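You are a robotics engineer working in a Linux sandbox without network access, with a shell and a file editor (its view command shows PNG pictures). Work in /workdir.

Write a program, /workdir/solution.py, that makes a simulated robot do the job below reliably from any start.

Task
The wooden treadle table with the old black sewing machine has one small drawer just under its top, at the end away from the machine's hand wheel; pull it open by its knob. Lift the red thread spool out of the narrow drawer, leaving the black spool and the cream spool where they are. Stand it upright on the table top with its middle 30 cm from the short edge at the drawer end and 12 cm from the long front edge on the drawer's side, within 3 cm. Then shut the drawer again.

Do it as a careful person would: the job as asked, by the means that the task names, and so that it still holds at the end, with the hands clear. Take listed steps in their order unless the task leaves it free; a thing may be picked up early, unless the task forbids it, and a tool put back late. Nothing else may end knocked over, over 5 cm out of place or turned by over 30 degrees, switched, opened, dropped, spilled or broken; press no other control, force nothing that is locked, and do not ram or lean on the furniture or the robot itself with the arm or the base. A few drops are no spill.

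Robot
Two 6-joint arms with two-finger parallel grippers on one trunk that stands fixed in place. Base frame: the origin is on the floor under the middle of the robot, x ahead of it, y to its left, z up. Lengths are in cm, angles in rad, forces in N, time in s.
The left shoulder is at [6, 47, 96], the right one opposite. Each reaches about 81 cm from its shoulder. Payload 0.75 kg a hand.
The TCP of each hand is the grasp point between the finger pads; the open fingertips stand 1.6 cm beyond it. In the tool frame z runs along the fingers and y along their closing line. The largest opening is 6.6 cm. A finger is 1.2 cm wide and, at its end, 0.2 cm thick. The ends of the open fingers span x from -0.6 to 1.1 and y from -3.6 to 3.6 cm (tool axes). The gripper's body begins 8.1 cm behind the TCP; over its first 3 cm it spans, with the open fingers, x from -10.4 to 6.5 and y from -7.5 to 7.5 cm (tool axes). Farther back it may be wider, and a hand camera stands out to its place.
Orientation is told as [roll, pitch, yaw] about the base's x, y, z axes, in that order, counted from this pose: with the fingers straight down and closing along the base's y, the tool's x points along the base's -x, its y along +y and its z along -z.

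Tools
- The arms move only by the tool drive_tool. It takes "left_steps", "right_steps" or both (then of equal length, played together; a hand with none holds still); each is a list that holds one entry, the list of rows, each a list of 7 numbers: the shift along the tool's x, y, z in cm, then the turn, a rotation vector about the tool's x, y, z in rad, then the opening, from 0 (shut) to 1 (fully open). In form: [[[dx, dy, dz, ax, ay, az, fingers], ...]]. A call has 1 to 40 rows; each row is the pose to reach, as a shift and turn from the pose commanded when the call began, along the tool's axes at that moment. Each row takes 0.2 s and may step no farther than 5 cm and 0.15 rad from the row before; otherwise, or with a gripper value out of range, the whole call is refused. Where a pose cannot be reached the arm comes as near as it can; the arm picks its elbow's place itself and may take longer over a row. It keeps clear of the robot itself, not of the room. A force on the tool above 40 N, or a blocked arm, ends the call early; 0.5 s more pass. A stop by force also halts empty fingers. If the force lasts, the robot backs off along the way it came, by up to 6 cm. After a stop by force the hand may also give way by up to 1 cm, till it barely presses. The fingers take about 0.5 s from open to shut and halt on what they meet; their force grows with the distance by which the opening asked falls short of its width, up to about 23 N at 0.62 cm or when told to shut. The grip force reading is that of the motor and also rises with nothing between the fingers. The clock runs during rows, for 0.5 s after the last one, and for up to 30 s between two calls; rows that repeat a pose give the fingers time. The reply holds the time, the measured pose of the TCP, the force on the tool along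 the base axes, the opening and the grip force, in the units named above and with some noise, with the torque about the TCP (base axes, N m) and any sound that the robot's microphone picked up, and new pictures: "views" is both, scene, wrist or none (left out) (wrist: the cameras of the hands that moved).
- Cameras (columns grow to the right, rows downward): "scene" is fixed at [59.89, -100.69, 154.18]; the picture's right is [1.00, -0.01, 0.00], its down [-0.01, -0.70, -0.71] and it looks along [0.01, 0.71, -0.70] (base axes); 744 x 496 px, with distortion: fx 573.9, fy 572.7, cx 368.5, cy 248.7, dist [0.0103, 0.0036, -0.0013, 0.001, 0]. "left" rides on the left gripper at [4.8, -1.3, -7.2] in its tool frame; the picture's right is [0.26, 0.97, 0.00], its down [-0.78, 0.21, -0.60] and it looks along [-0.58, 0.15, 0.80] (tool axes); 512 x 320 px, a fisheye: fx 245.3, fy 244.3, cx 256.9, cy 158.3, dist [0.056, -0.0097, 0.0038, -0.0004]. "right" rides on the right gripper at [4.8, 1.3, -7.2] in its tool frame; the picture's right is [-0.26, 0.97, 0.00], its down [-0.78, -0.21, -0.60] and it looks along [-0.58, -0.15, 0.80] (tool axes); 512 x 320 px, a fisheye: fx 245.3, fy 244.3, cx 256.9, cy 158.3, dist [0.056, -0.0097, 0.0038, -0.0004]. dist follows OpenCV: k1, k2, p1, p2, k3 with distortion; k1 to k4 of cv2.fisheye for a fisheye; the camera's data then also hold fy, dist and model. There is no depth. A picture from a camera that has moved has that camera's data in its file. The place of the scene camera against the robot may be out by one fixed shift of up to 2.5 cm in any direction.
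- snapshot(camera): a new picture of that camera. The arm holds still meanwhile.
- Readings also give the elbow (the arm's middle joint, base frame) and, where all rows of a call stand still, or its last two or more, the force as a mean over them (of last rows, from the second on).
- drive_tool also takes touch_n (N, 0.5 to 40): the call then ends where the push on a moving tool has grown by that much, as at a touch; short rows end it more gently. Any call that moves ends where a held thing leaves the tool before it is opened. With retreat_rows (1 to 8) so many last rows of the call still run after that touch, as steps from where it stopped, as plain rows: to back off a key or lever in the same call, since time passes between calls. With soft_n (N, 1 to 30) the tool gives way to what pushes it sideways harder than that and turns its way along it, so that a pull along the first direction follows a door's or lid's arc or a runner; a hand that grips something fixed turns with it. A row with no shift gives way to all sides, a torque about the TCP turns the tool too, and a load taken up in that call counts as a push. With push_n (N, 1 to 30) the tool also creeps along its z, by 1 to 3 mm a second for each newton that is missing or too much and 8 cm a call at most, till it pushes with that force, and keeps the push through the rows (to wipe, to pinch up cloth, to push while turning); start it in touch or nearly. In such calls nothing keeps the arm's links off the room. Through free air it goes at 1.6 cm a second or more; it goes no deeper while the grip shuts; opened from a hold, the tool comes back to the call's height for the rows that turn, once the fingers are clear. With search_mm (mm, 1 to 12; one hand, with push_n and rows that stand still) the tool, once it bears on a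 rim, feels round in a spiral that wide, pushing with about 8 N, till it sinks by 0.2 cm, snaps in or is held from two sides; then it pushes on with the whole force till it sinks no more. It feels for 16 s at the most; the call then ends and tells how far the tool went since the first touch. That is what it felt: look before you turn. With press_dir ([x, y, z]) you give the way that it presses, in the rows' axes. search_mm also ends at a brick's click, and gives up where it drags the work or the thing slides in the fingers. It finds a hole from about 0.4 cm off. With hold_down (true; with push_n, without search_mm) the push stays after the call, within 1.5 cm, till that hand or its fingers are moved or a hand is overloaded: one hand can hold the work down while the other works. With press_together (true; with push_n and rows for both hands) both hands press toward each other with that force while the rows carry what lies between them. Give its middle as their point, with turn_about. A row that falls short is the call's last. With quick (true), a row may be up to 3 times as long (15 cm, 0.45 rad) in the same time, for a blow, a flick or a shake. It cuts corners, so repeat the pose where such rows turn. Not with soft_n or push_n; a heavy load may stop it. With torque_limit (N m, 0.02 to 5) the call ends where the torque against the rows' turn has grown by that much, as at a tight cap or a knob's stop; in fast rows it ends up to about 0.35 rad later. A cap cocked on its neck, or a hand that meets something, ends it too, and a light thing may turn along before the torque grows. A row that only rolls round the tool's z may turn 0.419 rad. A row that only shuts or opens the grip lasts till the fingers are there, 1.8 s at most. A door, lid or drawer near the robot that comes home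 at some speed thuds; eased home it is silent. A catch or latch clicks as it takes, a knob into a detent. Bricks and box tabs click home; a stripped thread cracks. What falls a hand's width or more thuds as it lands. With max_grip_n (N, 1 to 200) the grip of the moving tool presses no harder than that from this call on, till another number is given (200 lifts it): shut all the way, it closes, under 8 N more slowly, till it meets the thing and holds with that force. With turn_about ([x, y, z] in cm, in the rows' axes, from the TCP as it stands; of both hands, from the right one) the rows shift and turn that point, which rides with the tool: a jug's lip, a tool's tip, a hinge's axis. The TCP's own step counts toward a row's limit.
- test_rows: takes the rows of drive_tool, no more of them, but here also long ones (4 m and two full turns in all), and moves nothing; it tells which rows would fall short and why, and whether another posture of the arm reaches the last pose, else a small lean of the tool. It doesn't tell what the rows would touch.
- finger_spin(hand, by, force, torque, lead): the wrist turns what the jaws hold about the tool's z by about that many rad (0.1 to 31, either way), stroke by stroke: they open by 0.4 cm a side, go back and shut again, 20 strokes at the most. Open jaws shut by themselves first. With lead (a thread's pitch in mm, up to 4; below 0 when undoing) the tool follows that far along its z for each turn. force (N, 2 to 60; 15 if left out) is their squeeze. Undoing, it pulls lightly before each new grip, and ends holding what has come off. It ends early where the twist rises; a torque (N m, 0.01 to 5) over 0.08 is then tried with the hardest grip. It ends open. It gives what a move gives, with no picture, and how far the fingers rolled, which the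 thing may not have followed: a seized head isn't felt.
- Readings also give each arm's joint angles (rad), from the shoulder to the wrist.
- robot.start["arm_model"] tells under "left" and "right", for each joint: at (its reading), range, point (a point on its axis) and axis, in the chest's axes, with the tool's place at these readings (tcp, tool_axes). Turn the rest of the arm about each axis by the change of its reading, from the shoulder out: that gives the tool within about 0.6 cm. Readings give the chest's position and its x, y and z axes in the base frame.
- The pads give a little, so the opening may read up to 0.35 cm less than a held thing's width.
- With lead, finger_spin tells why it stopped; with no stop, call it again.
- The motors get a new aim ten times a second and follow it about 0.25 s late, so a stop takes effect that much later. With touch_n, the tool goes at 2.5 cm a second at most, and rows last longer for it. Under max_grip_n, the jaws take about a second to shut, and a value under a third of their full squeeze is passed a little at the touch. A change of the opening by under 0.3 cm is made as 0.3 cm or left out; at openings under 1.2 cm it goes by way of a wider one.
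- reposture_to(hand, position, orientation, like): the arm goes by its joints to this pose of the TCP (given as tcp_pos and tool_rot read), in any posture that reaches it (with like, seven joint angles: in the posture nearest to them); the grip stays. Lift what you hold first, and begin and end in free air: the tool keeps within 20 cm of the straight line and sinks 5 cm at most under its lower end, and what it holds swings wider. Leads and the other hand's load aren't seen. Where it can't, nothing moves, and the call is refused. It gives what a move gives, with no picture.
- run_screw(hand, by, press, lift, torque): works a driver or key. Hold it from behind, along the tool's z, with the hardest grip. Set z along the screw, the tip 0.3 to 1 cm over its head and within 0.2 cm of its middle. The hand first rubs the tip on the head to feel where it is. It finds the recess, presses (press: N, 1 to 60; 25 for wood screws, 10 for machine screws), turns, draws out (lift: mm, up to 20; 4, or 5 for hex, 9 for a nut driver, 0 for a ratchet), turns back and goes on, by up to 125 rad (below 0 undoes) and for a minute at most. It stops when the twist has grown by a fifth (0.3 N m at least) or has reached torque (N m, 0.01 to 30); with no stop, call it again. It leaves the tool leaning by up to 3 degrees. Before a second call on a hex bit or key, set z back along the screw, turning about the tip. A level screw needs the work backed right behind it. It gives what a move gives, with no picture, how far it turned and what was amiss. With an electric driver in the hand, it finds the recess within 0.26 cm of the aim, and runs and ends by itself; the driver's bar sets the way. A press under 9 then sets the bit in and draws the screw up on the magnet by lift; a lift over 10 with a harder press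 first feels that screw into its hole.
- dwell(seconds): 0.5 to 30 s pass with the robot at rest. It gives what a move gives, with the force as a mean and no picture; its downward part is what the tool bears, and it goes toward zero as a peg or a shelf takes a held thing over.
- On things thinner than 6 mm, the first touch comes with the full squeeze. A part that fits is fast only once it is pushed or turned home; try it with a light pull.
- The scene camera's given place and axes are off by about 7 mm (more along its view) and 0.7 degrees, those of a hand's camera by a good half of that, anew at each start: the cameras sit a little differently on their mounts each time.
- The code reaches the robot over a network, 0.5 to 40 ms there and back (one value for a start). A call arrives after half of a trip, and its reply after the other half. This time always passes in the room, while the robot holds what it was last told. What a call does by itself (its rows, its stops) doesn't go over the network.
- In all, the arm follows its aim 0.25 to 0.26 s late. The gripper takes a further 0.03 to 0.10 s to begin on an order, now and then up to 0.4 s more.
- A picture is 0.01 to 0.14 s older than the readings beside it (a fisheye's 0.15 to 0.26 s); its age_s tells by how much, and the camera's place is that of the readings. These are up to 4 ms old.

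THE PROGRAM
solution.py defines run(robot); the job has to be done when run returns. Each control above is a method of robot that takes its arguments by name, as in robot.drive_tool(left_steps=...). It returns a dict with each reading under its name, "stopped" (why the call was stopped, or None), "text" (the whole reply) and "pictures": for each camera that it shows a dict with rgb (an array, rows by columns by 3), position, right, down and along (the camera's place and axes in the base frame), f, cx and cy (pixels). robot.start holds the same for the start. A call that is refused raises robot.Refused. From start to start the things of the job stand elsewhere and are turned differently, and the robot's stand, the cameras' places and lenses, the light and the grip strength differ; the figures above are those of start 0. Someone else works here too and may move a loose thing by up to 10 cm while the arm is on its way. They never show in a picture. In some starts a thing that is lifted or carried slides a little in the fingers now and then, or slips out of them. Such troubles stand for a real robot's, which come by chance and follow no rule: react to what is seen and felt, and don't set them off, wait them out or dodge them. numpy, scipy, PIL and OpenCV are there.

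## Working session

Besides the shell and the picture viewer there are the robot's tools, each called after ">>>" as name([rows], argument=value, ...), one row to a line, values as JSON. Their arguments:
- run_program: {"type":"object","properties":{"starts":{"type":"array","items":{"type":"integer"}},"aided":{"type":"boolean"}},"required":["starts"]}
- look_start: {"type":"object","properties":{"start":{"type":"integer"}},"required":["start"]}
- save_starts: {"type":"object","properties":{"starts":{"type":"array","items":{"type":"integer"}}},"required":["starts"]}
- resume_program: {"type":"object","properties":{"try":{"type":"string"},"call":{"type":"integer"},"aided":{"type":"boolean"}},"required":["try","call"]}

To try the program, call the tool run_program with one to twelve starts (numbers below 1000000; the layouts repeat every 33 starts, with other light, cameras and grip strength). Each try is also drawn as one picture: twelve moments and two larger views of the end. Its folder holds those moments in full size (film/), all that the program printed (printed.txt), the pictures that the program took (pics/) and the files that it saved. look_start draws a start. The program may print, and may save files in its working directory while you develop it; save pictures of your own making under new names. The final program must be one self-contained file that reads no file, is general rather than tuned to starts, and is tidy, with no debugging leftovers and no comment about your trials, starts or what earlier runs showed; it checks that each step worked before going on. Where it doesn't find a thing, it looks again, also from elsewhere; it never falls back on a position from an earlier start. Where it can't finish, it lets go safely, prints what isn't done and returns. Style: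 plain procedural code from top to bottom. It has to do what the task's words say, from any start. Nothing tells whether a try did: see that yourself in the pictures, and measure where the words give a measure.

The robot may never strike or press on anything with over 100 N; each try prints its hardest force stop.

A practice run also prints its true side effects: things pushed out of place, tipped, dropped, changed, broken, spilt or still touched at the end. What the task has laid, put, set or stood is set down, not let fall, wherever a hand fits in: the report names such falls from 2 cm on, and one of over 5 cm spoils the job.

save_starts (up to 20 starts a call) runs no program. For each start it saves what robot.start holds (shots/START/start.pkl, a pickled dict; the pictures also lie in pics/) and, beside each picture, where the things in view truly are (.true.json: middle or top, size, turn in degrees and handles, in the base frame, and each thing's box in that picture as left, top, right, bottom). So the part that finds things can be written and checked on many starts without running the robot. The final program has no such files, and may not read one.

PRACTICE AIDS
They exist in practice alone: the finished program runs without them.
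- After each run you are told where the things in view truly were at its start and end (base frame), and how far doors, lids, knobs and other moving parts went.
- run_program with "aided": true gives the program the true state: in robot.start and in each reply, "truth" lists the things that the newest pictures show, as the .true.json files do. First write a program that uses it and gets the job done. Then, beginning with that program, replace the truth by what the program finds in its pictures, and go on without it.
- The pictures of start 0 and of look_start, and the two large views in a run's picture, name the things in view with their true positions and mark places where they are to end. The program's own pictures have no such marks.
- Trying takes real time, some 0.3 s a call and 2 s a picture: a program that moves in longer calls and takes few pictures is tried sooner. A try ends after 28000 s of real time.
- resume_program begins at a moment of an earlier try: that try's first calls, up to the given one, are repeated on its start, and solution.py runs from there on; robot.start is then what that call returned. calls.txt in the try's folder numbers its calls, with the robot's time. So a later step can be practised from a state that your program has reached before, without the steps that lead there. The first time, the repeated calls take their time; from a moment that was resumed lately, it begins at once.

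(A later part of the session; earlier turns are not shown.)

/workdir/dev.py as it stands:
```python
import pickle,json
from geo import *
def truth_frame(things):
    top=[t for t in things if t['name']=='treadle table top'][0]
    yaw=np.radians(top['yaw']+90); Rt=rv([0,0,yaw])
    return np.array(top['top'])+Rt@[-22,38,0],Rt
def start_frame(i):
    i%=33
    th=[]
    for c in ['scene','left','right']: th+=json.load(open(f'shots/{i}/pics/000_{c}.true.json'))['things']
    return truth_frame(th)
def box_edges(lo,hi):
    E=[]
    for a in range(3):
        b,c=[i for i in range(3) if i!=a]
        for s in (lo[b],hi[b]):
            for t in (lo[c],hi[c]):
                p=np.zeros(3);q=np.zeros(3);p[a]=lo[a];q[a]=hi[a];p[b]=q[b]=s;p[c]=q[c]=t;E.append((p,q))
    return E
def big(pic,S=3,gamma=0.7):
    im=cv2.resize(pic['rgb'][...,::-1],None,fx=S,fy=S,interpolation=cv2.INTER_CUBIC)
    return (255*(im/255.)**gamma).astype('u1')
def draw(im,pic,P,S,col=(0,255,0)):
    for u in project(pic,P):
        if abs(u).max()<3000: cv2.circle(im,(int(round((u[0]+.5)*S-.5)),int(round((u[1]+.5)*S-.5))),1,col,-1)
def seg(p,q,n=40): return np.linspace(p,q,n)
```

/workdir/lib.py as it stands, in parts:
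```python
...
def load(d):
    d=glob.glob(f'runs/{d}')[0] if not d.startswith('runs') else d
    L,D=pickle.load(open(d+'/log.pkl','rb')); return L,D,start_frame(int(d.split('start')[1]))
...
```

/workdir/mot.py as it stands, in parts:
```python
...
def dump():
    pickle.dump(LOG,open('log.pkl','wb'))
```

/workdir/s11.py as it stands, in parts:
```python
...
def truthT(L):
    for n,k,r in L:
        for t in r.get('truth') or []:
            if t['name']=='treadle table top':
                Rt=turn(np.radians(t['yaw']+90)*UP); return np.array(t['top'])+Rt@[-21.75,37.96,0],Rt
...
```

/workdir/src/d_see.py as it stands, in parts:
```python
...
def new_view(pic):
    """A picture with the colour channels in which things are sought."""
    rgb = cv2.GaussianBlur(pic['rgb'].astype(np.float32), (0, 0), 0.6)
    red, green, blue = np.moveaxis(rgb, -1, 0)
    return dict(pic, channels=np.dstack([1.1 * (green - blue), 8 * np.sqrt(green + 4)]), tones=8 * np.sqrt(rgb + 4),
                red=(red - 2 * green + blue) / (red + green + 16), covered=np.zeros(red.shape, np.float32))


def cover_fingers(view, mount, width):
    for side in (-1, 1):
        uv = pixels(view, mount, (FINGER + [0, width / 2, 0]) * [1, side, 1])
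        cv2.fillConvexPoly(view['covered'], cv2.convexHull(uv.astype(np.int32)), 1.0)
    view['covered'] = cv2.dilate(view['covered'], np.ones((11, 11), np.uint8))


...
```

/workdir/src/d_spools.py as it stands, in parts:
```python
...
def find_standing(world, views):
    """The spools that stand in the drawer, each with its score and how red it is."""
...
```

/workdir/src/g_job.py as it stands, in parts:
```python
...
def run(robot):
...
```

```bash
cd /workdir && cat src/e_move.py; cat src/z_dev.py
```

```text
# ---------------------------------------------------------------- knowing where the hands are

# What the looks estimate: the table's place and heading, the drawer's pull, and each arm's joint offsets.
PULL, OFFSETS = 4, {'left': slice(5, 11), 'right': slice(11, 17)}
FIRST_DOUBT = np.array([2.5, 2.5, 0.3, 0.012, 0.1] + [0.02, 0.018, 0.025, 0.04, 0.035, 0.035] * 2)


def new_arm(robot, name):
    arm = {'name': name, 'lag': USUAL_LAG.copy(), 'opening': FULL_OPENING, 'held': None, 'rest': np.zeros(6)}
    pic = robot.start['pictures'][name]
    take_readings(arm, robot.start)
    arm['mount'] = arm['given mount'] = chain(inverse(arm['read']), camera_pose(pic))
    arm['first view'] = new_view(pic)
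    arm['brightest'] = arm['first view']['channels']
    cover_fingers(arm['first view'], arm['mount'], FULL_OPENING)
    anchor(robot, arm, robot.start)
    return arm


def table_pose(state):
    return state[:3], turn(state[3] * UP)


def modelled_pose(state, name, joints):
    table, (position, axes) = table_pose(state), forward(name, joints + state[OFFSETS[name]])
    return (position - table[0]) @ table[1], table[1].T @ axes


def pose_at(world, arm, joints):
    """Where the tool truly is in the table's frame at these readings; 'rest' is what the model leaves over."""
    return nudge(modelled_pose(world['state'], arm['name'], joints), arm['rest'])


def tool_pose(world, arm):
    return pose_at(world, arm, arm['joints'])


def readings_for(world, arm, poses):
    """The joint readings at which the tool has these stacked poses."""
    table, (positions, axes) = table_pose(world['state']), nudge(poses, -arm['rest'])
    joints, spare = joints_for(arm['name'], (carry(table, positions), table[1] @ axes))
    joints[:, 2] += 0.05 * np.minimum(spare - 0.3, 0)
    return joints - world['state'][OFFSETS[arm['name']]]


def set_pull(world, pulled, doubt):
    world['pulled'] = world['state'][PULL] = float(np.clip(pulled, 0, DRAWER_TRAVEL))
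    world['covariance'][PULL, :] = world['covariance'][:, PULL] = 0
    world['covariance'][PULL, PULL] = doubt**2


def look(robot, world, arm):
    """Fit a picture from the hand to the furniture, and learn from it where things are.

    Returns the view, with the camera's pose and whether the picture fitted.
    """
    name, state = arm['name'], world['state']
    view = new_view(robot.snapshot(camera=name)['pictures'][name])
    if arm['width'] > FULL_OPENING - 0.03:
        # The fingers are dark, so their outline is clearest in the brightest of all such pictures.
        arm['brightest'] = np.maximum(arm['brightest'], view['channels'])
        arm['mount'] = fit_mount(dict(view, channels=arm['brightest']), arm['given mount'])
    cover_fingers(view, arm['mount'], arm['width'])

    def eye_at(guess):
        return chain(modelled_pose(guess, name, arm['joints']), arm['mount'])

    eye, covariance = eye_at(state), world['covariance']
    covariance[OFFSETS[name], OFFSETS[name]] += 0.002**2 * np.eye(6)
    slopes = np.array([np.r_[difference(eye_at(state + 1e-4 * e), eye) / 1e-4, e[PULL]] for e in np.eye(len(state))]).T
    expected = np.diag(np.square([0.2] * 3 + [0.008] * 3 + [1e-3]))
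    expected += slopes @ covariance @ slopes.T
    sure = expected[0, 0] < 1
    x, share, spread = fit_view(world, view, eye, expected, 12 if sure else 50)
    note('look', name, 'x', x * [1, 1, 1, 57, 57, 57, 1], 'share', share, 'sd', np.sqrt(np.diag(spread))[:3], 'pulled', world['pulled'] + x[6], 'chi', x @ np.linalg.solve(expected, x))  # DEV
    keep(kind='look', hand=name, eye=nudge(eye, x), mount=arm['mount'], share=share, pulled=world['pulled'] + x[6], read=arm['read'], joints=arm['joints'], spread=spread, width=arm['width'], others=list(world['others']), spool=world['red'], state=state.copy(), covariance=covariance.copy(), prior=eye)  # DEV
    view['fits'], view['eye'] = share > (0.33 if sure else 0.5), chain(tool_pose(world, arm), arm['mount'])
    if not view['fits']:
        return view
    gain = covariance @ slopes.T @ np.linalg.inv(expected)
    state += gain @ x
    covariance -= gain @ (expected - spread) @ gain.T
    world['pulled'] = state[PULL]
    view['eye'] = nudge(eye, x)
    arm['rest'] = difference(chain(view['eye'], inverse(arm['mount'])), modelled_pose(state, name, arm['joints']))
    return view


# ---------------------------------------------------------------- moving about the table

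ATTITUDES = np.array([attitude(heading, pitch, roll) for heading in range(-90, 91, 15)
                      for pitch in range(-30, 61, 10) for roll in range(-45, 46, 15)])


def shifted(pose, shift):
    return pose[0] + shift, pose[1]


def raised(pose, height):
    return shifted(pose, max(height - pose[0][2], 0) * UP)


def placing(point, axes, target):
    """The tool pose with these axes that has this point of the tool at the target."""
    return np.asarray(target, float) - (axes @ np.asarray(point, float)[..., None])[..., 0], axes


def stack(poses):
    return np.array([pose[0] for pose in poses]), np.array([pose[1] for pose in poses])


def way_through(start, stops, step=3.0):
    poses = []
    for stop in stops:
        poses += between(poses[-1] if poses else start, stop, step)
    return stack(poses)


def go(robot, world, arm, stops, step=3.0, learn=3.0):
    """Move the tool along straight lines through these poses."""
    return follow(robot, arm, readings_for(world, arm, way_through(tool_pose(world, arm), stops, step)), learn)


def settle(robot, world, arm, pose, within=0.15, tries=3, learn=3.0):
    for _ in range(tries):
        if np.linalg.norm(difference(pose, tool_pose(world, arm)) * [1, 1, 1, 8, 8, 8]) < within:
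            break
        if go(robot, world, arm, [pose], 1.0, learn):
            break


def feel_toward(robot, world, arm, goal, step, give=0.42):
    """Go straight to the pose in steps, and stop where the hand falls behind. Returns whether it got there."""
    way = unit(goal[0] - tool_pose(world, arm)[0])
    for pose in between(tool_pose(world, arm), goal, step):
        stopped = go(robot, world, arm, [pose], 0.35, 0.3)
        miss = pose[0] - tool_pose(world, arm)[0]
        note('  feel', pose[0], -miss, arm['force'], (stopped or '')[:40])  # DEV
        if stopped or miss @ way > give or np.linalg.norm(miss) > 2 * give:
            return False
    return True


def set_fingers(robot, arm, opening):
    arm['opening'] = opening
    send(robot, arm, [arm['command']] * 3)


def relax(robot, arm):
    """Stop pressing: command the pose that the tool has."""
    arm['lead'] = arm['lag'].mean(0)
    send(robot, arm, between(arm['command'], forward(arm['name'], arm['joints'] + arm['lead']), 1.0))


def arm_room(world, arm, joints):
    """For each row of readings, the room to the platform and the joints' slack."""
    true = joints + world['state'][OFFSETS[arm['name']]]
    return np.minimum(platform_gap(arm['name'], joints), platform_gap(arm['name'], true)), joint_slack(joints)


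def arm_ease(world, arm, poses):
    """One when the arm has just enough room at each of these stacked poses, more when it has more."""
    platform, slack = arm_room(world, arm, readings_for(world, arm, poses))
    return np.minimum(platform / 1.5, slack / 1.2)


def open_room(world, arm, poses):
    """The room round the empty hand, which is to keep out of the drawer."""
    points = spread_out(poses, hand_points(arm['name'], FULL_OPENING))
    return np.minimum(room_gap(world, points, lid=True), spools_gap(points, [world['red']] if world['red'] else []))


def joint_path(corners, pace=1.0):
    counts = 2 + (abs(np.diff(corners, axis=0)) / [0.05, 0.05, 0.07, 0.11, 0.1, 0.12] / pace).max(1).astype(int)
    return np.vstack([corners[0], *[np.linspace(a, b, n)[1:] for a, b, n in zip(corners, corners[1:], counts)]])


def plan_travel(world, arm, goal):
    """The corners of the joints' path to the goal; two of them are varied till it keeps clear of everything."""
    here, rng = tool_pose(world, arm), np.random.default_rng(0)
    ends = np.array([arm['joints'], readings_for(world, arm, stack([goal]))[0]])

    def rated(places):
        path = joint_path(np.insert(ends, 1, places, axis=0))
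        poses = pose_at(world, arm, path)
        gone = np.r_[0, np.cumsum(np.linalg.norm(np.diff(poses[0], axis=0), axis=1))]
        lack = 0.0
        for wanted, room in zip((2.5, 3.0, 1.0), (open_room(world, arm, poses), *arm_room(world, arm, path))):
            growing = np.minimum(room[0] + 0.03 * wanted * gone, room[-1] + 0.03 * wanted * (gone[-1] - gone))
            lack += np.square(np.maximum(np.minimum(growing - 0.15, wanted) - room, 0)).sum()
        return lack + 0.001 * len(path), lack, places

    guesses = [[shifted(raised(pose, height), -back * pose[1][:, 2]) for pose in (here, goal)]
               for height in (-20, 1, 5, 10, 18) for back in (0, 4)]
    best = min((rated(readings_for(world, arm, stack(guess))) for guess in guesses), key=lambda way: way[0])
    for _ in range(500 if best[1] > 0.03 else 0):
        change = rng.normal(size=(2, 6)) * [0.1, 0.1, 0.12, 0.3, 0.2, 0.3] * rng.uniform(0, 1, (2, 1))**2 * 2
        best = min(best, rated(best[2] + change), key=lambda way: way[0])
    note('path', arm['name'], goal[0], 'lack', best[1])  # DEV
    return np.insert(ends, 1, best[2], axis=0)


def travel(robot, world, arm, goal):
    for pace in (1.0, 0.5, 0.3, 0.3, 0.3):
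        stopped = follow(robot, arm, joint_path(plan_travel(world, arm, goal), pace))
        if stopped: note('TRAVEL STOPPED', stopped)  # DEV
        if not stopped:
            return
    raise Unfinished('the arm was stopped on its way: ' + stopped)


def park(robot, arm):
    name, (position, axes) = arm['name'], arm['read']
    above = np.r_[position[:2], max(position[2], TABLE_HEIGHT + 16)], axes
    rise = joints_for(name, way_through(arm['read'], [above]))[0]
    parked = joints_for(name, (np.array([32, 40 if name == 'left' else -40, 106.0]), DOWNWARD))[0]
    count = 2 + int(abs(parked - rise[-1]).max() / 0.09)
    follow(robot, arm, np.vstack([rise, np.linspace(rise[-1], parked, count)]))


def look_from(robot, world, arm, eye, sights):
    """Bring the hand's camera to the place eye, turned so that it sees most of these points, and look."""
    poses, view = (eye - ATTITUDES @ arm['mount'][0], ATTITUDES), arm['first view']
    uv = pixels(view, arm['mount'], (np.asarray(sights) - poses[0][:, None]) @ ATTITUDES)
    seen = (clear_in(view, uv) * (2 + in_picture(view, uv, 35)) / 3).mean(1)
    ease = np.minimum(open_room(world, arm, poses) / 1.5, arm_ease(world, arm, poses))
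    swing = abs(readings_for(world, arm, poses) - arm['joints']).max(1)
    best = np.argmax(seen + 2 * np.minimum(ease - 1, 0) + 0.1 * np.minimum(ease, 2) - 0.05 * swing)
    note('vantage', np.array(eye, float), 'seen', seen[best], 'ease', ease[best], 'swing', swing[best], 'z', ATTITUDES[best][:, 2])  # DEV
    if ease[best] < 0.3:
        return None
    arm['opening'] = FULL_OPENING
    travel(robot, world, arm, (poses[0][best], ATTITUDES[best]))
    view = look(robot, world, arm)
    return view if view['fits'] else None


def take_bearings(robot, world, arm):
    """Look at the table's corner from well above, from two sides."""
    sights = [(0, 3, 0), (0, -12, 0), (0, -28, 0), (15, 0, 0), (30, 0, 0), (-6, -11, -7), KNOB - [world['pulled'], 0, 0]]
    fits = 0
    for eye in ((-15, -15, 23), (-13, -8, 18), (-18, -22, 26), (-18, -4, 26)):
        fits += look_from(robot, world, arm, eye, sights) is not None
        if fits == 2:
            return
    if not fits:
        raise Unfinished("the table was not found in the hand's pictures")


def use_arm(robot, world, name):
    """Make this the working arm, with the other one out of its way."""
    arms = world['arms']
    if world['working'] != name:
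        park(robot, arms['left' if name == 'right' else 'right'])
        world['working'] = name
        take_bearings(robot, world, arms[name])
    return arms[name]


def locate_table(robot, world):
    pic = robot.start['pictures']['scene']
    for attempt in range(2):
        rough = find_table(pic)
        if rough:
            eye = chain(inverse(rough), camera_pose(pic))
            doubt = np.array([3, 3, 1.5, 0.012, 0.012, 0.025, 0.01])
            x, share, _ = fit_view(world, new_view(pic), eye, np.diag(doubt**2), 30)
            if share > 0.55 or (attempt and share > 0.3):
                origin, axes = chain(camera_pose(pic), inverse(nudge(eye, x)))
                world['state'][:4] = *origin[:2], TABLE_HEIGHT, turn_of(axes)[2]
                return
        for arm in world['arms'].values():
            park(robot, arm)
        pic = robot.snapshot(camera='scene')['pictures']['scene']
    raise Unfinished('the table was not found')


def approach(robot, world, arm, stand):
    """Go to this pose and look, till the hand is about where it is meant to be."""
    travel(robot, world, arm, stand)
    for _ in range(3):
        view = look(robot, world, arm)
        if not view['fits'] or np.linalg.norm(stand[0] - tool_pose(world, arm)[0]) < 0.9:
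            break
        settle(robot, world, arm, stand, tries=1)
    return view


# ---------------------------------------------------------------- the drawer

KNOB_GRIP = np.array([0.3, 0.0, 0.5])


def knob_pose(axes, pulled):
    return placing(KNOB_GRIP, axes, KNOB - [pulled, 0, 0])


def knob_stand(axes, pulled):
    """Where the hand comes to the knob from. Near the robot there is no room in front of the drawer."""
    back = axes[:, 2] * [np.interp(pulled, (14, 20), (1, 0.2)), 1, 1]
    return shifted(knob_pose(axes, pulled), -5.5 * unit(back))


def plan_slide(world, target, names):
    """The hand and attitude that take the knob farthest toward the target, and how far."""
    stations, best = np.linspace(world['pulled'], target, 10), (-np.inf,)
    for name in names:
        points = hand_points(name, 4.6)
        for pitch in range(15, 51, 5):
            for roll in range(-72, 73, 9):
                axes = attitude(0, pitch, roll)
                poses = stack([place(axes, pulled) for place in (knob_pose, knob_stand) for pulled in stations])
                hand = spread_out(poses, points)
                ease = np.minimum(box_gap(hand, TOP).min(1) / 1.2, arm_ease(world, world['arms'][name], poses))
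                ease = np.minimum(ease, box_gap(hand[0], PANEL - [stations[0], 0, 0]).min() / 0.5)
                ease = np.minimum(np.minimum.accumulate(ease[:10]), np.minimum(ease[10:], ease[10]))
                merit = np.arange(10) / 9 + 3 * np.minimum(ease - 1, 0) + 0.15 * np.minimum(ease, 2)
                merit += 0.2 * (name == world['working']) - 0.001 * abs(roll) + 0.3 * (stations == target)
                far = 2 + np.argmax(merit[2:])
                if merit[far] > best[0]:
                    best = merit[far], name, axes, stations[far], (pitch, roll, round(float(ease[far]), 2))
    note('slide plan', best[1], best[3], best[4])  # DEV
    return best[1:4]


def draw_knob(robot, world, arm, far, to_stop):
    """Slide the drawer by its held knob; the last bit goes in small steps, till it is there or meets its stop."""
    held, start = tool_pose(world, arm), world['pulled']
    way, length = np.sign(far - start), abs(far - start)
    aim, done, resting = 0.0, [-1.0, 0.0], False
    while done[-1] < length + (0.3 if to_stop else -0.3) and not resting:
        near = length - done[-1] < 1.8
        aim += 0.8 if aim == 0 else 0.3 if near else length - done[-1] - 1.2
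        stopped = go(robot, world, arm, [shifted(held, [-way * aim, 0, 0])], 0.3 if near or aim < 1 else 0.8, 0)
        done.append(way * (held[0] - tool_pose(world, arm)[0])[0])
        note('  slid', aim, done[-1], arm['width'], arm['force'], (stopped or '')[:60])  # DEV
        halted = done[-1] - done[-3] < 0.25 or (done[-1] - done[-2] < 0.15 and done[-1] > length - 0.4)
        resting = stopped or (halted and (done[-1] > 0.7 or aim > 1.8)) or arm['width'] < KNOB_RADIUS
    if arm['width'] < KNOB_RADIUS:
        set_pull(world, start + way * done[-1] / 2, 1 + done[-1] / 3)
    elif to_stop and resting and done[-1] > length - 1.2:
        set_pull(world, far, 0.1)
    else:
        set_pull(world, start + way * done[-1], 0.4)
    relax(robot, arm)


def slide_drawer(robot, world, target):
    """One go at the knob toward the target."""
    name = plan_slide(world, target, HANDS)[0]
    arm = use_arm(robot, world, name)
    _, axes, far = plan_slide(world, target, [name])
    arm['opening'] = FULL_OPENING
    if not approach(robot, world, arm, knob_stand(axes, world['pulled']))['fits']:
        take_bearings(robot, world, arm)
        return
    arm['opening'] = 4.6
    grip = knob_pose(axes, world['pulled'])
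    go(robot, world, arm, [shifted(grip, 0.25 * (knob_stand(axes, world['pulled'])[0] - grip[0]))], 1.0)
    settle(robot, world, arm, grip, 0.25)
    note('at knob', difference(tool_pose(world, arm), grip))  # DEV
    set_fingers(robot, arm, 0.0)
    note('knob', arm['width'], difference(tool_pose(world, arm), grip))  # DEV
    if abs(arm['width'] - 2 * KNOB_RADIUS) < 0.7:
        draw_knob(robot, world, arm, far, far == target)
    set_fingers(robot, arm, 4.6)
    go(robot, world, arm, [knob_stand(axes, world['pulled'])], 1.5)
    set_fingers(robot, arm, FULL_OPENING)
    look(robot, world, arm)




import pickle as _pk
class _Rec:
    def __init__(s, robot): s._r=robot; s.start=robot.start; s.Refused=robot.Refused; s.log=[('start',{},robot.start)]
    def __getattr__(s,n):
        def f(*a,**k):
            r=getattr(s._r,n)(*a,**k); s.log.append((n,k,r)); _S['last']=r; _S['n']=len(s.log)-1
            if r.get('truth'): _S['truth']=r['truth']
            return r
        return f
_S={'n':0,'notes':[],'data':[]}
def note(*a): _S['notes'].append(f"[{_S['n']}] "+' '.join(str(np.round(x,2).tolist()) if isinstance(x,(np.ndarray,float,np.floating)) else str(x) for x in a))
def keep(**k): _S['data'].append(dict(k,n=_S['n']))
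_run=run
def run(robot):
    rec=_Rec(robot); _S['truth']=robot.start.get('truth')
    try: _run(rec)
    except BaseException:
        import traceback; note(traceback.format_exc()); raise
    finally:
        _pk.dump((rec.log,_S['data']),open('log.pkl','wb')); open('notes.txt','w').write('\n'.join(_S['notes'])+'\n')
def dev_truth(robot, world, arm, label):
    if 'truth' not in robot.start: return
    for t in robot.start['truth']:
        if t['name'] == 'treadle table top' and 'T' not in world:
            Rt = turn(np.radians(t['yaw'] + 90) * UP); world['T'] = np.array(t['top']) + Rt @ [-21.75, 37.96, 0], Rt
    if arm is None or 'T' not in world: return
    r = robot.snapshot(camera=arm['name']); o, Rt = world['T']
    found = [np.r_[(np.array(t['centre']) - o) @ Rt, t['tilt'], t['yaw']] for t in r['truth'] if 'spool' in t['name']]
    found.sort(key=lambda f: np.linalg.norm(f[:3] - tool_pose(world, arm)[0]))
    note('TRUE', label, *found[:1], 'tip', carry(tool_pose(world, arm), FINGERTIP), *(['low', carry(tool_pose(world, arm), lower_tip(tool_pose(world, arm)[1][None])[0])] if 'lower_tip' in globals() else []))
    return found
def dev_mark(world):
    _S.setdefault('marks', {})[_S['n']] = _pk.dumps(world); _pk.dump(_S['marks'], open('marks.pkl', 'wb')); note('mark')
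def dev_resume(run, n):
    return {'caution': 0.0, **_pk.loads(_pk.load(open('/workdir/runs/' + run + '/marks.pkl', 'rb'))[n])}
```

```bash
cd /workdir && cat src/d_see.py; cat s11.py lib2.py full.sh rs.sh
```

```text
# ---------------------------------------------------------------- seeing

WARM, LIGHT = 0, 1
FIXED, ON_DRAWER = 0, 1


def find_table(pic):
    """The table's pose from the wooden top in the scene picture, or None."""
    rgb = cv2.GaussianBlur(pic['rgb'].astype(np.float32), (0, 0), 1.0)
    tint = (rgb[..., 0] - rgb[..., 2]) / (rgb.sum(2) + 10)
    bright = ramp(rgb.max(2), 70, 110)
    wood = ramp(tint - np.percentile(tint[bright > 0.9], 30), 0.07, 0.13)
    classes = np.dstack([wood * bright, (1 - wood) * ramp(rgb.max(2), 100, 140)]).astype(np.float32)
    grid = np.stack(np.meshgrid(np.arange(-30.0, 170), np.arange(-150.0, 150), [TABLE_HEIGHT], indexing='ij'), -1)
    uv = pixels(pic, camera_pose(pic), grid[:, :, 0])
    wood, floor = np.moveaxis(sample(classes, uv) * in_picture(pic, uv)[..., None], -1, 0)
    around = np.stack(np.meshgrid(np.arange(-52.0, 53), np.arange(-52.0, 53), indexing='ij'), -1)
    best_score, best = 0.2 * TABLE_DEPTH * TABLE_LENGTH, None
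    for heading in np.radians(np.arange(-100, 101, 2.0)):
        axes = turn(heading * UP)
        u, v = np.moveaxis(around @ axes[:2, :2], -1, 0)
        beyond = np.maximum(abs(u) - TABLE_DEPTH / 2, abs(v) - TABLE_LENGTH / 2)
        top = 1 - ramp(beyond, -1, 0)
        bare = (1 - top) * (beyond < 5) + ((u > 2) & (u < 16) & (abs(v) < 17))
        score = cv2.filter2D(wood, -1, (top - 2 * bare).astype(np.float32), borderType=cv2.BORDER_CONSTANT)
        score -= cv2.filter2D(floor, -1, (2 * top).astype(np.float32), borderType=cv2.BORDER_CONSTANT)
        i, j = np.unravel_index(np.argmax(score), score.shape)
        if score[i, j] > best_score:
            best_score = score[i, j]
            best = grid[i, j, 0] + axes @ [-TABLE_DEPTH / 2, TABLE_LENGTH / 2, 0], axes
    return best


def new_view(pic):
    """A picture with the colour channels in which things are sought."""
    rgb = cv2.GaussianBlur(pic['rgb'].astype(np.float32), (0, 0), 0.6)
    red, green, blue = np.moveaxis(rgb, -1, 0)
    return dict(pic, channels=np.dstack([1.1 * (green - blue), 8 * np.sqrt(green + 4)]), tones=8 * np.sqrt(rgb + 4),
                red=(red - 2 * green + blue) / (red + green + 16), covered=np.zeros(red.shape, np.float32))


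def cover_fingers(view, mount, width):
    for side in (-1, 1):
        uv = pixels(view, mount, (FINGER + [0, width / 2, 0]) * [1, side, 1])
        cv2.fillConvexPoly(view['covered'], cv2.convexHull(uv.astype(np.int32)), 1.0)
    view['covered'] = cv2.dilate(view['covered'], np.ones((11, 11), np.uint8))


def edge(points, tangents, higher, channel, rides=FIXED):
    """Rows of edge points: place, tangent, the side on which the channel is higher, channel, carrier."""
    ones = np.ones((len(points), 1))
    return np.hstack([points, ones * unit(tangents), ones * higher, ones * channel, ones * rides])


def straight(start, end, count, *rest):
    return edge(np.linspace(start, end, count), np.subtract(end, start), *rest)


def box_outline(box, eye, counts, inside, channel):
    rows = []
    for a in np.flatnonzero(counts):
        b, c = [i for i in range(3) if i != a]
        for i, j in ((0, 0), (0, 1), (1, 0), (1, 1)):
            if ((eye[b] - box[i, b]) * (2 * i - 1) > 0) != ((eye[c] - box[j, c]) * (2 * j - 1) > 0):
                ends, inward = box.copy(), np.zeros(3)
                ends[:, a] += [0.5, -0.5]
                ends[:, b], ends[:, c], inward[b], inward[c] = box[i, b], box[j, c], 1 - 2 * i, 1 - 2 * j
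                rows.append(straight(*ends, counts[a], inside * inward, channel, ON_DRAWER))
    return rows


def knob_outline(pulled, eye):
    """The part of the knob's outline that has the dark panel behind it."""
    middle, rounding = KNOB - [pulled, 0, 0], 0.4
    toward = unit(eye - middle)
    across = unit(np.cross(toward, (0, 1, 0)))
    angles = np.linspace(0, 2 * np.pi, 20, endpoint=False)[:, None]
    outward = np.cos(angles) * across + np.sin(angles) * np.cross(toward, across)
    normal = unit(outward + toward * KNOB_RADIUS / np.linalg.norm(eye - middle))
    points = middle + rounding * normal + (KNOB_RADIUS - rounding) * unit(normal * [0, 1, 1])
    points[:, 0] += (0.5 - rounding) * np.sign(normal[:, 0])
    behind = eye + (points - eye) * (PANEL[0, 0] - pulled - eye[0]) / (points[:, :1] - eye[0])
    backed = (box_gap(behind, PANEL - [pulled, 0, 0]) < 0.01) & (eye[0] < middle[0] - 2)
    return edge(points, np.cross(toward, outward), -outward, LIGHT, ON_DRAWER)[backed]


def table_edges(pulled, eye):
    a, depth, length = VENEER_INSET, TABLE_DEPTH, TABLE_LENGTH
    panel = np.vstack(box_outline(PANEL - [pulled, 0, 0], eye, (0, 14, 8), -1, LIGHT))
    # The panel's top edge has a glint; it is clear only with the open drawer behind it.
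    rows = [knob_outline(pulled, eye), panel[(panel[:, 2] < PANEL[1, 2]) | (eye[2] > 1 and pulled > 6)]]
    if eye[2] > 0.6:
        rows += [straight((a, -1.5, 0), (a, -25, 0), 24, (1, 0, 0), WARM),
                 straight((a, -27, 0), (a, 2 - length, 0), 20, (1, 0, 0), WARM),
                 straight((1.5, -a, 0), (depth - 2, -a, 0), 28, (0, -1, 0), WARM),
                 straight((depth - a, -1.5, 0), (depth - a, -20, 0), 10, (-1, 0, 0), WARM),
                 straight((2, a - length, 0), (depth - 2, a - length, 0), 14, (0, 1, 0), WARM)]
    if eye[0] < -1:
        rows.append(straight((0.44, -1, -1.75), (0.44, -4.5, -1.75), 6, -UP, LIGHT))
    if pulled > 4:
        box = np.array([[PANEL[1, 0] - pulled, DRAWER_V - WALL_OUTER, WALL_BOTTOM],
                        [2.0, DRAWER_V + WALL_OUTER, WALL_TOP]])
        rows += box_outline(box, eye, (int(pulled), 0, 0), 1, WARM)
    return np.vstack(rows)


def hidden(world, eye, points, spools, margin=0.0):
    """Which points the furniture or these spools hide; the margin is added round the top."""
    ray = points - eye
    ray[abs(ray) < 1e-9] = 1e-9
    near = 1 - 0.3 / np.linalg.norm(ray, axis=-1)
    result = np.zeros(points.shape[:-1], bool)
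    for box in (TOP + [[-margin], [margin]], MACHINE, *drawer_boxes(world['pulled'])):
        a, b = (box[0] + 0.12 - eye) / ray, (box[1] - 0.12 - eye) / ray
        enter, leave = np.minimum(a, b).max(-1), np.maximum(a, b).min(-1)
        result |= (enter < leave) & (leave > 0) & (enter < near)
    for middle, axis in spools:
        start, along = (eye - middle) @ axis, ray @ axis + 1e-9
        offset, across = eye - middle - start * axis, ray - along[..., None] * axis
        square = (across**2).sum(-1) + 1e-9
        closest = -(across @ offset) / square
        half = np.sqrt(np.maximum(closest**2 - (offset @ offset - (SPOOL_RADIUS + 0.1)**2) / square, 0))
        a, b = (-SPOOL_HEIGHT / 2 - start) / along, (SPOOL_HEIGHT / 2 - start) / along
        enter = np.maximum(closest - half, np.minimum(a, b))
        result |= (enter < np.minimum(closest + half, np.maximum(a, b))) & (enter > 0) & (enter < near)
    return result


def clear_in(view, uv):
    return in_picture(view, uv, 5) & (sample(view['covered'], uv) < 0.1)


def edge_normals(view, eye, edges):
    uv = pixels(view, eye, edges[..., :3])
    normal = unit(pixels(view, eye, edges[..., :3] + 0.05 * edges[..., 3:6]) - uv)[..., ::-1] * [1, -1]
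    higher = pixels(view, eye, edges[..., :3] + 0.05 * edges[..., 6:9]) - uv
    return uv, normal * np.sign((normal * higher).sum(-1, keepdims=True))


def seek_edges(view, uv, normal, channel, reach):
    """Offset along each normal to the best rise of its channel, and the height of that rise."""
    steps = np.arange(-reach - 2, reach + 2.01, 0.5)
    line = uv[:, None] + steps[:, None] * normal[:, None]
    beside = 1.2 * normal[:, None, ::-1] * [1, -1]
    index = np.arange(len(uv))
    profile = sum(sample(view['channels'], line + k * beside) for k in (-1, 0, 1))[index, :, channel.astype(int)] / 3
    rise, steps = profile[:, 6:] - profile[:, :-6], steps[3:-3]
    best = 1 + np.argmax((rise * np.exp(-0.5 * (steps / reach)**2))[:, 1:-1], 1)
    for _ in range(2):
        here = rise[index, best]
        best = np.clip(best + (rise[index, best + 1] > here) - (rise[index, best - 1] > here), 1, len(steps) - 2)
    a, b, c = rise[index, best - 1], rise[index, best], rise[index, best + 1]
    return steps[best] + 0.25 * np.clip((a - c) / np.minimum(a - 2 * b + c, -1e-6), -2, 2), b


def fit_edges(view, eye, edges, doubt, start, reaches):
    """Fit the camera's pose (six figures) and the drawer's pull to the edges.

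    The changes are doubt @ z, where z is expected within one of zero.
    Returns z, how many points lie on an edge of the picture, and the covariance of z.
    """
    def placed(z):
        x, rows = doubt @ z, edges.copy()
        rows[edges[:, 10] == ON_DRAWER, 0] -= x[6]
        return nudge(eye, x), rows

    def project(z):
        pose, rows = placed(z)
        return pixels(view, pose, rows[:, :3])

    z = start
    for reach in reaches:
        uv, normal = edge_normals(view, *placed(z))
        offset, rise = seek_edges(view, uv, normal, edges[:, 9], reach)
        trust = ramp(rise, 4, 16) * clear_in(view, uv)
        slopes = np.array([((project(z + 1e-3 * e) - uv) * normal).sum(1) / 1e-3 for e in np.eye(7)]).T
        noise, step = max(1.0, reach / 5), np.zeros(7)
        for width in (4, 2, 1, 1, 1):
            miss = (offset - slopes @ step) / noise
            weight = trust / (1 + (miss / width)**2) / (1.5 * noise)**2
            system = slopes.T @ (slopes * weight[:, None]) + np.eye(7)
            step = np.linalg.solve(system, slopes.T @ (weight * offset) - z)
        z = z + step
    return z, (trust * (abs(miss) < 1.5)).sum(), np.linalg.inv(system)


def fit_view(world, view, eye, covariance, tries):
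    """The best fit from several starting guesses: the changes, the share of edges matched, the covariance."""
    rng, doubt = np.random.default_rng(0), np.linalg.cholesky(covariance)

    def edges_from(position):
        rows = table_edges(world['pulled'], position)
        return rows[~hidden(world, position, rows[:, :3], world['others'] + ([world['red']] if world['red'] else []))]

    edges, fits = edges_from(eye[0]), []
    for i in range(tries):
        start = rng.normal(size=7) * (i > 1)
        z, matched, _ = fit_edges(view, eye, edges, doubt, start, (24, 14, 8, 4, 3) if i % 2 else (10, 5, 3))
        fits.append((matched - z @ z / 2, i, z))
    z = max(fits)[2]
    edges = edges_from(eye[0] + (doubt @ z)[:3])
    z, matched, spread = fit_edges(view, eye, edges, doubt, z, (5, 3, 3))
    showing = clear_in(view, pixels(view, nudge(eye, doubt @ z), edges[:, :3])).sum()
    return doubt @ z, matched / max(showing, 30), doubt @ spread @ doubt.T


def fit_mount(view, mount):
    """The camera's pose on the hand, from the outline of the fully open fingertips."""
    rows = []
    for side in (-1, 1):
        a, b = np.array([-0.155, side * 3.287, 1.6]), np.array([0.779, side * 3.287, 1.6])
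        c = b + [0, side * 0.294, 0]
        inner, outer = np.array([-0.353, side * 0.095, -1]), np.array([0.217, side * 0.38, -1])
        rows += [straight(a + 0.2 * (b - a), a + 0.8 * (b - a), 6, (0, -side / 2, 1), LIGHT),
                 straight(a + 0.3 * inner, a + 3 * inner, 12, (-1, -side, 0), LIGHT),
                 straight(c + 0.3 * outer, c + 3 * outer, 12, (1, side, 1), LIGHT)]
    edges = np.vstack(rows)
    uv, normal = edge_normals(view, mount, edges)
    shifts = np.stack(np.meshgrid(np.arange(-32.0, 33, 2), np.arange(-32.0, 33, 2)), -1).reshape(-1, 1, 2)
    light = view['channels'][..., LIGHT].copy()
    contrast = sample(light, uv + shifts + 4 * normal) - sample(light, uv + shifts - 4 * normal)
    shift = shifts[np.argmax(np.clip(contrast, -10, 25).sum(1)), 0]
    doubt, start = np.array([0.4] * 3 + [0.004] * 3 + [1e-3]), np.zeros(7)
    start[:3] = -mount[1][:, :2] @ shift * np.linalg.norm(FINGERTIP - mount[0]) / view['f']
    z = fit_edges(view, mount, edges, np.diag(doubt), start / doubt, (8, 5, 3, 3))[0]
    return nudge(mount, doubt * z)


from lib2 import *
def truthT(L):
    for n,k,r in L:
        for t in r.get('truth') or []:
            if t['name']=='treadle table top':
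                Rt=turn(np.radians(t['yaw']+90)*UP); return np.array(t['top'])+Rt@[-21.75,37.96,0],Rt
if __name__=='__main__':
  ims=[]
  for arg in sys.argv[1:]:
    run,n=arg.split('/'); n=int(n); L,D=pickle.load(open('runs/'+run+'/log.pkl','rb')); T=truthT(L)
    d=[d for d in D if d['n']==n and d['kind']=='look'][0]
    pic=L[n][2]['pictures'][d['hand']]; p=pic['rgb'][...,::-1]; im=cv2.resize((255*(p/255.)**.7).astype('u1'),None,fx=2,fy=2,interpolation=cv2.INTER_CUBIC)
    w=dict(pulled=d['pulled'],others=[],red=None); e=table_edges(d['pulled'],d['eye'][0]); e=e[~hidden(w,d['eye'][0],e[:,:3],[])]
    for uv,r in zip(pixels(pic,d['eye'],e[:,:3]),e[:,10]): cv2.circle(im,tuple(int(x) for x in uv*2+.5),2,(0,255,0) if r else (255,0,255),-1)
    for t in L[n][2]['truth']:
        if 'spool' in t['name']:
            c=(np.array(t['centre'])-T[0])@T[1]
            for uv in pixels(pic,d['eye'],spool_points((c,UP),levels=(-2.5,2.5))): cv2.circle(im,tuple(int(x) for x in uv*2+.5),2,(255,255,0),-1)
    cv2.putText(im,arg,(5,20),0,.7,(0,255,0),2); ims.append(im)
  sheet(ims,1,1024)
from lib import *
def note(*a): pass
def keep(**k): pass
exec(open('/workdir/src/e_move.py').read())
import os
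for _f in ('f_spool','f_stroke','g_job'):
    if os.path.exists(f'/workdir/src/{_f}.py'): exec(open(f'/workdir/src/{_f}.py').read())
def fake_world(i,pulled=0.0):
    T=start_frame(i); st=np.zeros(17); st[:3]=T[0]; st[3]=turn_of(T[1])[2]; st[4]=pulled
    arms={n:dict(name=n,rest=np.zeros(6),opening=6.6,lag=USUAL_LAG.copy(),mount=(np.array([4.8,1.3*(1 if n=='right' else -1),-7.2]),np.array([[.26*(-1 if n=='right' else 1),.97,0],[-.78,.21*(-1 if n=='right' else 1),-.6],[-.58,.15*(-1 if n=='right' else 1),.8]]).T)) for n in HANDS}
    return dict(pulled=pulled,others=[],red=None,working=None,state=st,covariance=np.diag(FIRST_DOUBT**2),arms=arms)
./mk.sh src/f_spool.py src/f_stroke.py src/g_job.py
#!/bin/bash
echo "CASE=('$1',$2); ARGS=${3:-4}; FRESH=${4:-0}" > case.py; ./mk.sh src/f_spool.py src/f_stroke.py src/g_job.py ${5:-e9.py} case.py
```

```bash
cd /workdir && grep -n "standing\|red in\|coax choice\|TRUE\|red again\|stranger\|mark" runs/041_start37/notes.txt | cut -c1-260; cat lib.py | head -40; ls *.py | tr '\n' ' '
```

```text
46:[48] standing [-7.63, -13.77, 61.5, -0.01] [5.68, -8.52, 44.17, 44.34] [4.56, -13.79, 18.32, -7.26]
47:[48] red in drawer [5.68, -8.52, -6.8, 0.0, 0.0, 1.0, 44.17, 44.34] [5.65, -8.47, -6.8, 0.0, 0.0, 1.0, 42.94, 44.28]
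48:[48] mark
57:[48] coax choice left 0.3 0.74 [4.91, 60.24, -88.36, 1.25, 0.75, 0.81, 0.6, 19.08, 9.03]
75:[68] TRUE beside tip [8.1, -11.4, -2.5] low [6.31, -11.48, -5.6]
77:[70] TRUE pressed tip [8.21, -10.75, -2.75] low [6.41, -10.8, -5.85]
79:[72] TRUE dragged tip [7.42, -10.65, -2.74] low [5.63, -10.69, -5.84]
81:[74] TRUE dragged tip [6.6, -10.49, -2.68] low [4.82, -10.51, -5.78]
82:[77] TRUE out [-7.74, -13.76, -6.8, 0.0, -135.0] tip [-0.76, -12.66, 2.32] low [-2.55, -12.67, -0.77]
95:[86] standing [-7.69, -13.86, 55.53, -0.2] [5.21, -8.3, 43.97, 43.66] [5.58, -11.18, 5.35, 6.02]
96:[86] red in drawer [5.21, -8.3, -6.8, 0.0, 0.0, 1.0, 43.97, 43.66] [5.11, -8.19, -6.8, 0.0, 0.0, 1.0, 42.92, 45.81]
97:[86] mark
106:[86] coax choice left -0.77 12.5 [3.17, 48.21, 90.0, 0.91, 0.52, 8.46, 4.24, 8.0]
def note(*a): pass
for _f in ('a_base','b_arm','c_shape','d_see','d_spools'): exec(open(f'/workdir/src/{_f}.py').read())
import pickle,glob,sys,time
from dev import start_frame
np.set_printoptions(linewidth=220,suppress=True,precision=2)
def load(d):
    d=glob.glob(f'runs/{d}')[0] if not d.startswith('runs') else d
    L,D=pickle.load(open(d+'/log.pkl','rb')); return L,D,start_frame(int(d.split('start')[1]))
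def truth_at(L,n,T):
    out={'spools':[]}
    for t in L[n][2].get('truth') or []:
        if 'drawer' in t['name']: out['pulled']=t['now']
        if 'spool' in t['name']: out['spools'].append(((np.array(t['centre'])-T[0])@T[1],t['yaw'],t['tilt']))
    return out
def overlay(L,k,S=2,extra=()):
    pic=L[k['n']][2]['pictures'][k['hand']]; v=new_view(pic); cover_fingers(v,k['mount'],k['width'])
    im=cv2.resize(pic['rgb'][...,::-1],None,fx=S,fy=S,interpolation=cv2.INTER_CUBIC); im=(255*(im/255.)**.65).astype('u1')
    w=dict(pulled=k['pulled'],others=k['others']); eye=k['eye']
    E=table_edges(k['pulled'],eye[0]); E=E[~hidden(w,eye[0],E[:,:3],k['others']+([k['spool']] if k['spool'] else []))]
    for s in ([k['spool']] if k['spool'] else [])+list(k['others'])+list(extra):
        e=spool_edges(s,eye[0],2); E=np.vstack([E,e[~hidden(dict(w,others=[]),eye[0],e[:,:3],[])]])
    uv,n=edge_normals(v,eye,E); o,g=seek_edges(v,uv,n,E[:,9],3); ok=clear_in(v,uv)
    for u,a,b in zip(uv[ok],o[ok],g[ok]): cv2.circle(im,tuple(((u+.5)*S).astype(int).tolist()),2,(255,128,0) if b<8 else (0,255,0) if abs(a)<1.5 else (0,0,255),-1)
    for s in (-1,1): cv2.drawMarker(im,tuple(((pixels(v,k['mount'],FINGERTIP+[0,s*k['width']/2,0])+.5)*S).astype(int).tolist()),(255,0,255),0,8)
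    return im
def sheet(ims,cols=3,w=640):
    ims=[cv2.resize(i,(w,int(w*320/512)),interpolation=cv2.INTER_AREA) for i in ims]
    while len(ims)%cols: ims.append(ims[0]*0)
    cv2.imwrite('z.png',np.vstack([np.hstack(ims[i:i+cols]) for i in range(0,len(ims),cols)]))
case.py col.py d1.py d2.py d3.py d4.py d5.py d6.py d7.py d8.py dev.py dev_pre.py e1.py e10.py e11.py e2.py e3.py e4.py e5.py e6.py e7.py e8.py e9.py ed.py exp1.py exp2.py exp3.py exp4.py exp5.py fing.py geo.py goal.py kin.py lagv.py lib.py lib2.py mont.py mot.py ov.py p1.py p10.py p11.py p2.py p3.py p4.py p5.py p6.py p7.py p8.py p9.py pnp.py pnp2.py q1.py q2.py q3.py q4.py q5.py q6.py r1.py r2.py r3.py r4.py r5.py r6.py r7.py r8.py r9.py ride.py s1.py s10.py s11.py s2.py s3.py s4.py s5.py s6.py s7.py s8.py s9.py show.py solution.py stops.py sv.py t1.py t2.py t3.py t4.py t5.py t6.py tr.py vis0.py 
```

```bash
cd /workdir && cat > ds.py <<'E'
from lib2 import *
from s11 import truthT
import re
def view_of(L,d):
    v=new_view(L[d['n']][2]['pictures'][d['hand']]); cover_fingers(v,d['mount'],d['width']); v['eye']=d['eye']; return v
def surveys(run):
    L,D=pickle.load(open(run+'/log.pkl','rb')); T=truthT(L)
    if T is None: return
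    lines=open(run+'/notes.txt').read().split('\n'); van=[]
    for l in lines:
        m=re.match(r'\[(\d+)\] (\w+)',l)
        if not m: continue
        n,k=int(m[1]),m[2]
        if k=='standing':
            ds=[d for d in D if d['kind']=='look' and d['n']<=n][-4:]
            tr={}
            for d in ds:
                for t in L[d['n']][2].get('truth') or []:
                    if 'spool' in t['name']:
                        c=(np.array(t['centre'])-T[0])@T[1]
                        key=[k for k in tr if np.linalg.norm(tr[k][0]-c)<1]
                        tr[key[0] if key else len(tr)]=(c,t['tilt'],t['name'])
            ds=[d for d in ds if d['share']>0.33]
            yield dict(run=run[5:],n=n,pulled=ds[-1]['pulled'],others=ds[-1]['others'],red=ds[-1]['spool'],truth=list(tr.values()),
                       pics=[(L[d['n']][2]['pictures'][d['hand']],d['mount'],d['width'],d['eye']) for d in ds])
def views_of(s):
    out=[]
    for pic,mount,width,eye in s['pics']:
        v=new_view(pic); cover_fingers(v,mount,width); v['eye']=eye; out.append(v)
    return out
if __name__=='__main__':
    S=[]
    for r in sorted(glob.glob('runs/03[4589]_start*')+glob.glob('runs/041_start*')):
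        try: S+=list(surveys(r))
        except Exception as e: print(r,e)
    pickle.dump(S,open('surveys.pkl','wb')); print(len(S)); print(S[0]['truth'])
E
python3 ds.py; nproc; ls -la surveys.pkl
```

```text
74
[(array([ -6.89, -14.02,  -6.8 ]), 0, 'thread spool'), (array([ 4.94, -8.43, -6.8 ]), 0, 'thread spool'), (array([  5.75, -14.37,  -6.8 ]), 0, 'thread spool')]
2
-rw-r--r-- 1 agent agent 145770489 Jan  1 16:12 surveys.pkl
```

```bash
cd /workdir && cat > ds2.py <<'E'
from ds import *
from multiprocessing import Pool
S=pickle.load(open('surveys.pkl','rb'))
def one(i):
    s=S[i]; views=views_of(s); w=dict(pulled=s['pulled'],others=s['others'],red=s['red'])
    found=find_standing(w,views); tr=[t[0] for t in s['truth'] if t[0][2]<0 and t[1]<20]
    out=f"{s['run']}/{s['n']}:"; bad=len(found)!=len(tr)
    for f in found:
        d=[np.linalg.norm(f[0][0][:2]-t[:2]) for t in tr] or [9]; bad|=min(d)>0.35
        out+=f" [{f[0][0][0]:.1f},{f[0][0][1]:.1f} e{min(d):.2f} s{f[1]:.0f} t{f[2]:.0f}]"
    out+=' true '+' '.join(f'({t[0]:.1f},{t[1]:.1f})' for t in tr) if bad else ''
    return bad,min([f[1] for f in found] or [0]),out
if __name__=='__main__':
    R=Pool(2).map(one,range(len(S)))
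    for b,m,o in R:
        if b or m<22: print('BAD' if b else '   ',o)
E
time python3 ds2.py
```

```text
    034_start12/36: [-7.1,-14.1 e0.17 s68 t-2] [4.9,-8.4 e0.03 s59 t45] [6.0,-14.3 e0.26 s6 t-6]
    034_start12/71: [-7.0,-14.1 e0.16 s70 t-2] [4.2,-8.4 e0.10 s59 t42] [6.0,-14.4 e0.26 s7 t-6]
    034_start12/105: [-7.1,-14.1 e0.19 s68 t-2] [3.4,-8.4 e0.02 s62 t38] [6.0,-14.3 e0.28 s9 t-5]
    034_start12/138: [-7.1,-14.1 e0.18 s70 t-2] [2.4,-8.5 e0.05 s71 t41] [5.8,-14.3 e0.08 s12 t-6]
    034_start12/170: [1.2,-8.4 e0.09 s82 t51] [-7.0,-14.1 e0.16 s69 t-2] [6.0,-14.3 e0.23 s5 t-5]
    035_start3/49: [-5.4,-14.3 e0.13 s76 t-2] [-12.4,-13.5 e0.14 s54 t12] [6.9,-14.3 e0.23 s9 t-5]
    035_start7/75: [-6.1,-14.3 e0.12 s69 t0] [-12.2,-12.1 e0.06 s52 t10] [6.2,-14.3 e0.33 s5 t-6]
    035_start9/49: [-5.5,-8.9 e0.05 s94 t31] [-6.4,-14.2 e0.08 s65 t0] [5.9,-14.1 e0.22 s8 t-6]
    035_start9/77: [-5.3,-8.9 e0.17 s103 t39] [-6.3,-14.1 e0.09 s55 t-0] [5.8,-14.1 e0.13 s15 t-3]
    039_start15/54: [-5.9,-9.3 e0.07 s109 t44] [-6.9,-14.1 e0.06 s65 t-1] [5.4,-14.1 e0.20 s16 t-7]
    039_start25/50: [-6.3,-14.3 e0.09 s70 t-1] [-13.7,-11.8 e0.02 s50 t10] [6.1,-14.3 e0.29 s6 t-6]
BAD 039_start25/79: [-13.8,-11.8 e0.04 s46 t9] [-6.2,-14.3 e0.02 s47 t-0] [6.4,-14.4 e0.55 s5 t-5] true (-13.7,-11.8) (-6.2,-14.2) (5.8,-14.3)
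BAD 041_start33/68: [1.2,-9.1 e0.21 s71 t45] [-6.1,-14.4 e0.14 s58 t-1] [6.7,-14.6 e0.96 s2 t-6] true (1.0,-9.0) (-6.2,-14.3) (5.8,-14.3)
    041_start33/105: [-5.8,-8.6 e0.09 s88 t42] [-6.2,-14.4 e0.13 s64 t-1] [6.1,-14.3 e0.30 s4 t-5]
BAD 041_start33/122: [-5.9,-8.6 e0.16 s79 t32] [-6.1,-14.4 e0.15 s60 t-1] [6.6,-14.5 e0.86 s4 t-5] true (-5.8,-8.7) (-6.2,-14.3) (5.8,-14.3)
BAD 041_start33/141: [-5.8,-8.6 e0.06 s90 t37] [-6.0,-14.3 e0.11 s60 t-1] [6.9,-14.2 e1.08 s-0 t-5] true (-5.8,-8.7) (-6.1,-14.3) (5.8,-14.3)
BAD 041_start33/159: [-5.8,-8.6 e0.04 s84 t36] [-6.3,-14.3 e0.12 s53 t-1] [6.5,-14.4 e0.73 s2 t-4] true (-5.8,-8.7) (-6.1,-14.3) (5.8,-14.3)
BAD 041_start33/176: [-5.8,-8.6 e0.13 s85 t38] [-6.0,-14.4 e0.14 s55 t-1] [6.6,-14.2 e0.61 s1 t-6] true (-5.7,-8.6) (-6.0,-14.3) (6.0,-14.2)
BAD 041_start33/206: [-6.0,-14.4 e0.07 s62 t-0] [-11.3,-9.3 e0.06 s55 t16] [6.6,-14.5 e0.64 s3 t-5] true (-11.3,-9.3) (-6.0,-14.3) (6.0,-14.2)
    041_start33/222: [-6.0,-14.4 e0.08 s58 t-1] [-11.3,-9.3 e0.10 s54 t15] [6.3,-14.3 e0.29 s3 t-5]
    041_start37/48: [-7.6,-13.8 e0.04 s61 t-0] [5.7,-8.5 e0.15 s44 t44] [4.6,-13.8 e0.19 s18 t-7]
BAD 041_start37/86: [-7.7,-13.9 e0.12 s56 t-0] [5.2,-8.3 e0.16 s44 t44] [5.6,-11.2 e2.79 s5 t6] true (5.1,-8.4) (-7.7,-13.8) (5.6,-14.2)
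    041_start45/107: [-7.0,-14.1 e0.15 s72 t-1] [4.9,-8.4 e0.03 s57 t44] [6.0,-14.3 e0.18 s15 t-6]
    041_start45/144: [-7.0,-14.1 e0.15 s71 t-1] [3.9,-8.5 e0.07 s62 t45] [6.0,-14.4 e0.19 s15 t-6]
    041_start45/179: [-7.3,-14.1 e0.15 s72 t-1] [2.5,-8.4 e0.11 s81 t43] [6.0,-14.3 e0.17 s13 t-6]
    041_start45/212: [1.5,-8.4 e0.04 s80 t48] [-7.2,-14.1 e0.06 s68 t-1] [6.0,-14.3 e0.26 s8 t-7]
BAD 041_start45/243: [-2.2,-10.0 e0.04 s136 t50] [-7.2,-14.1 e0.05 s71 t-1] [6.6,-14.3 e0.80 s11 t-6] true (-2.1,-10.0) (-7.2,-14.0) (5.8,-14.3)
BAD 041_start47/52: [0.8,-10.8 e0.01 s115 t53] [-5.9,-14.2 e0.02 s65 t-2] [6.5,-14.4 e0.43 s0 t-6] true (0.8,-10.8) (-5.9,-14.2) (6.1,-14.3)
BAD 041_start47/82: [-7.1,-9.6 e0.03 s78 t23] [-5.8,-14.2 e0.06 s66 t-2] [6.5,-14.2 e0.43 s3 t-5] true (-7.0,-9.6) (-5.9,-14.2) (6.1,-14.3)
    041_start47/124: [-5.9,-14.2 e0.02 s65 t-2] [6.3,-14.3 e0.27 s8 t-5]
real	1m55.904s
user	3m28.487s
sys	0m7.194s
```

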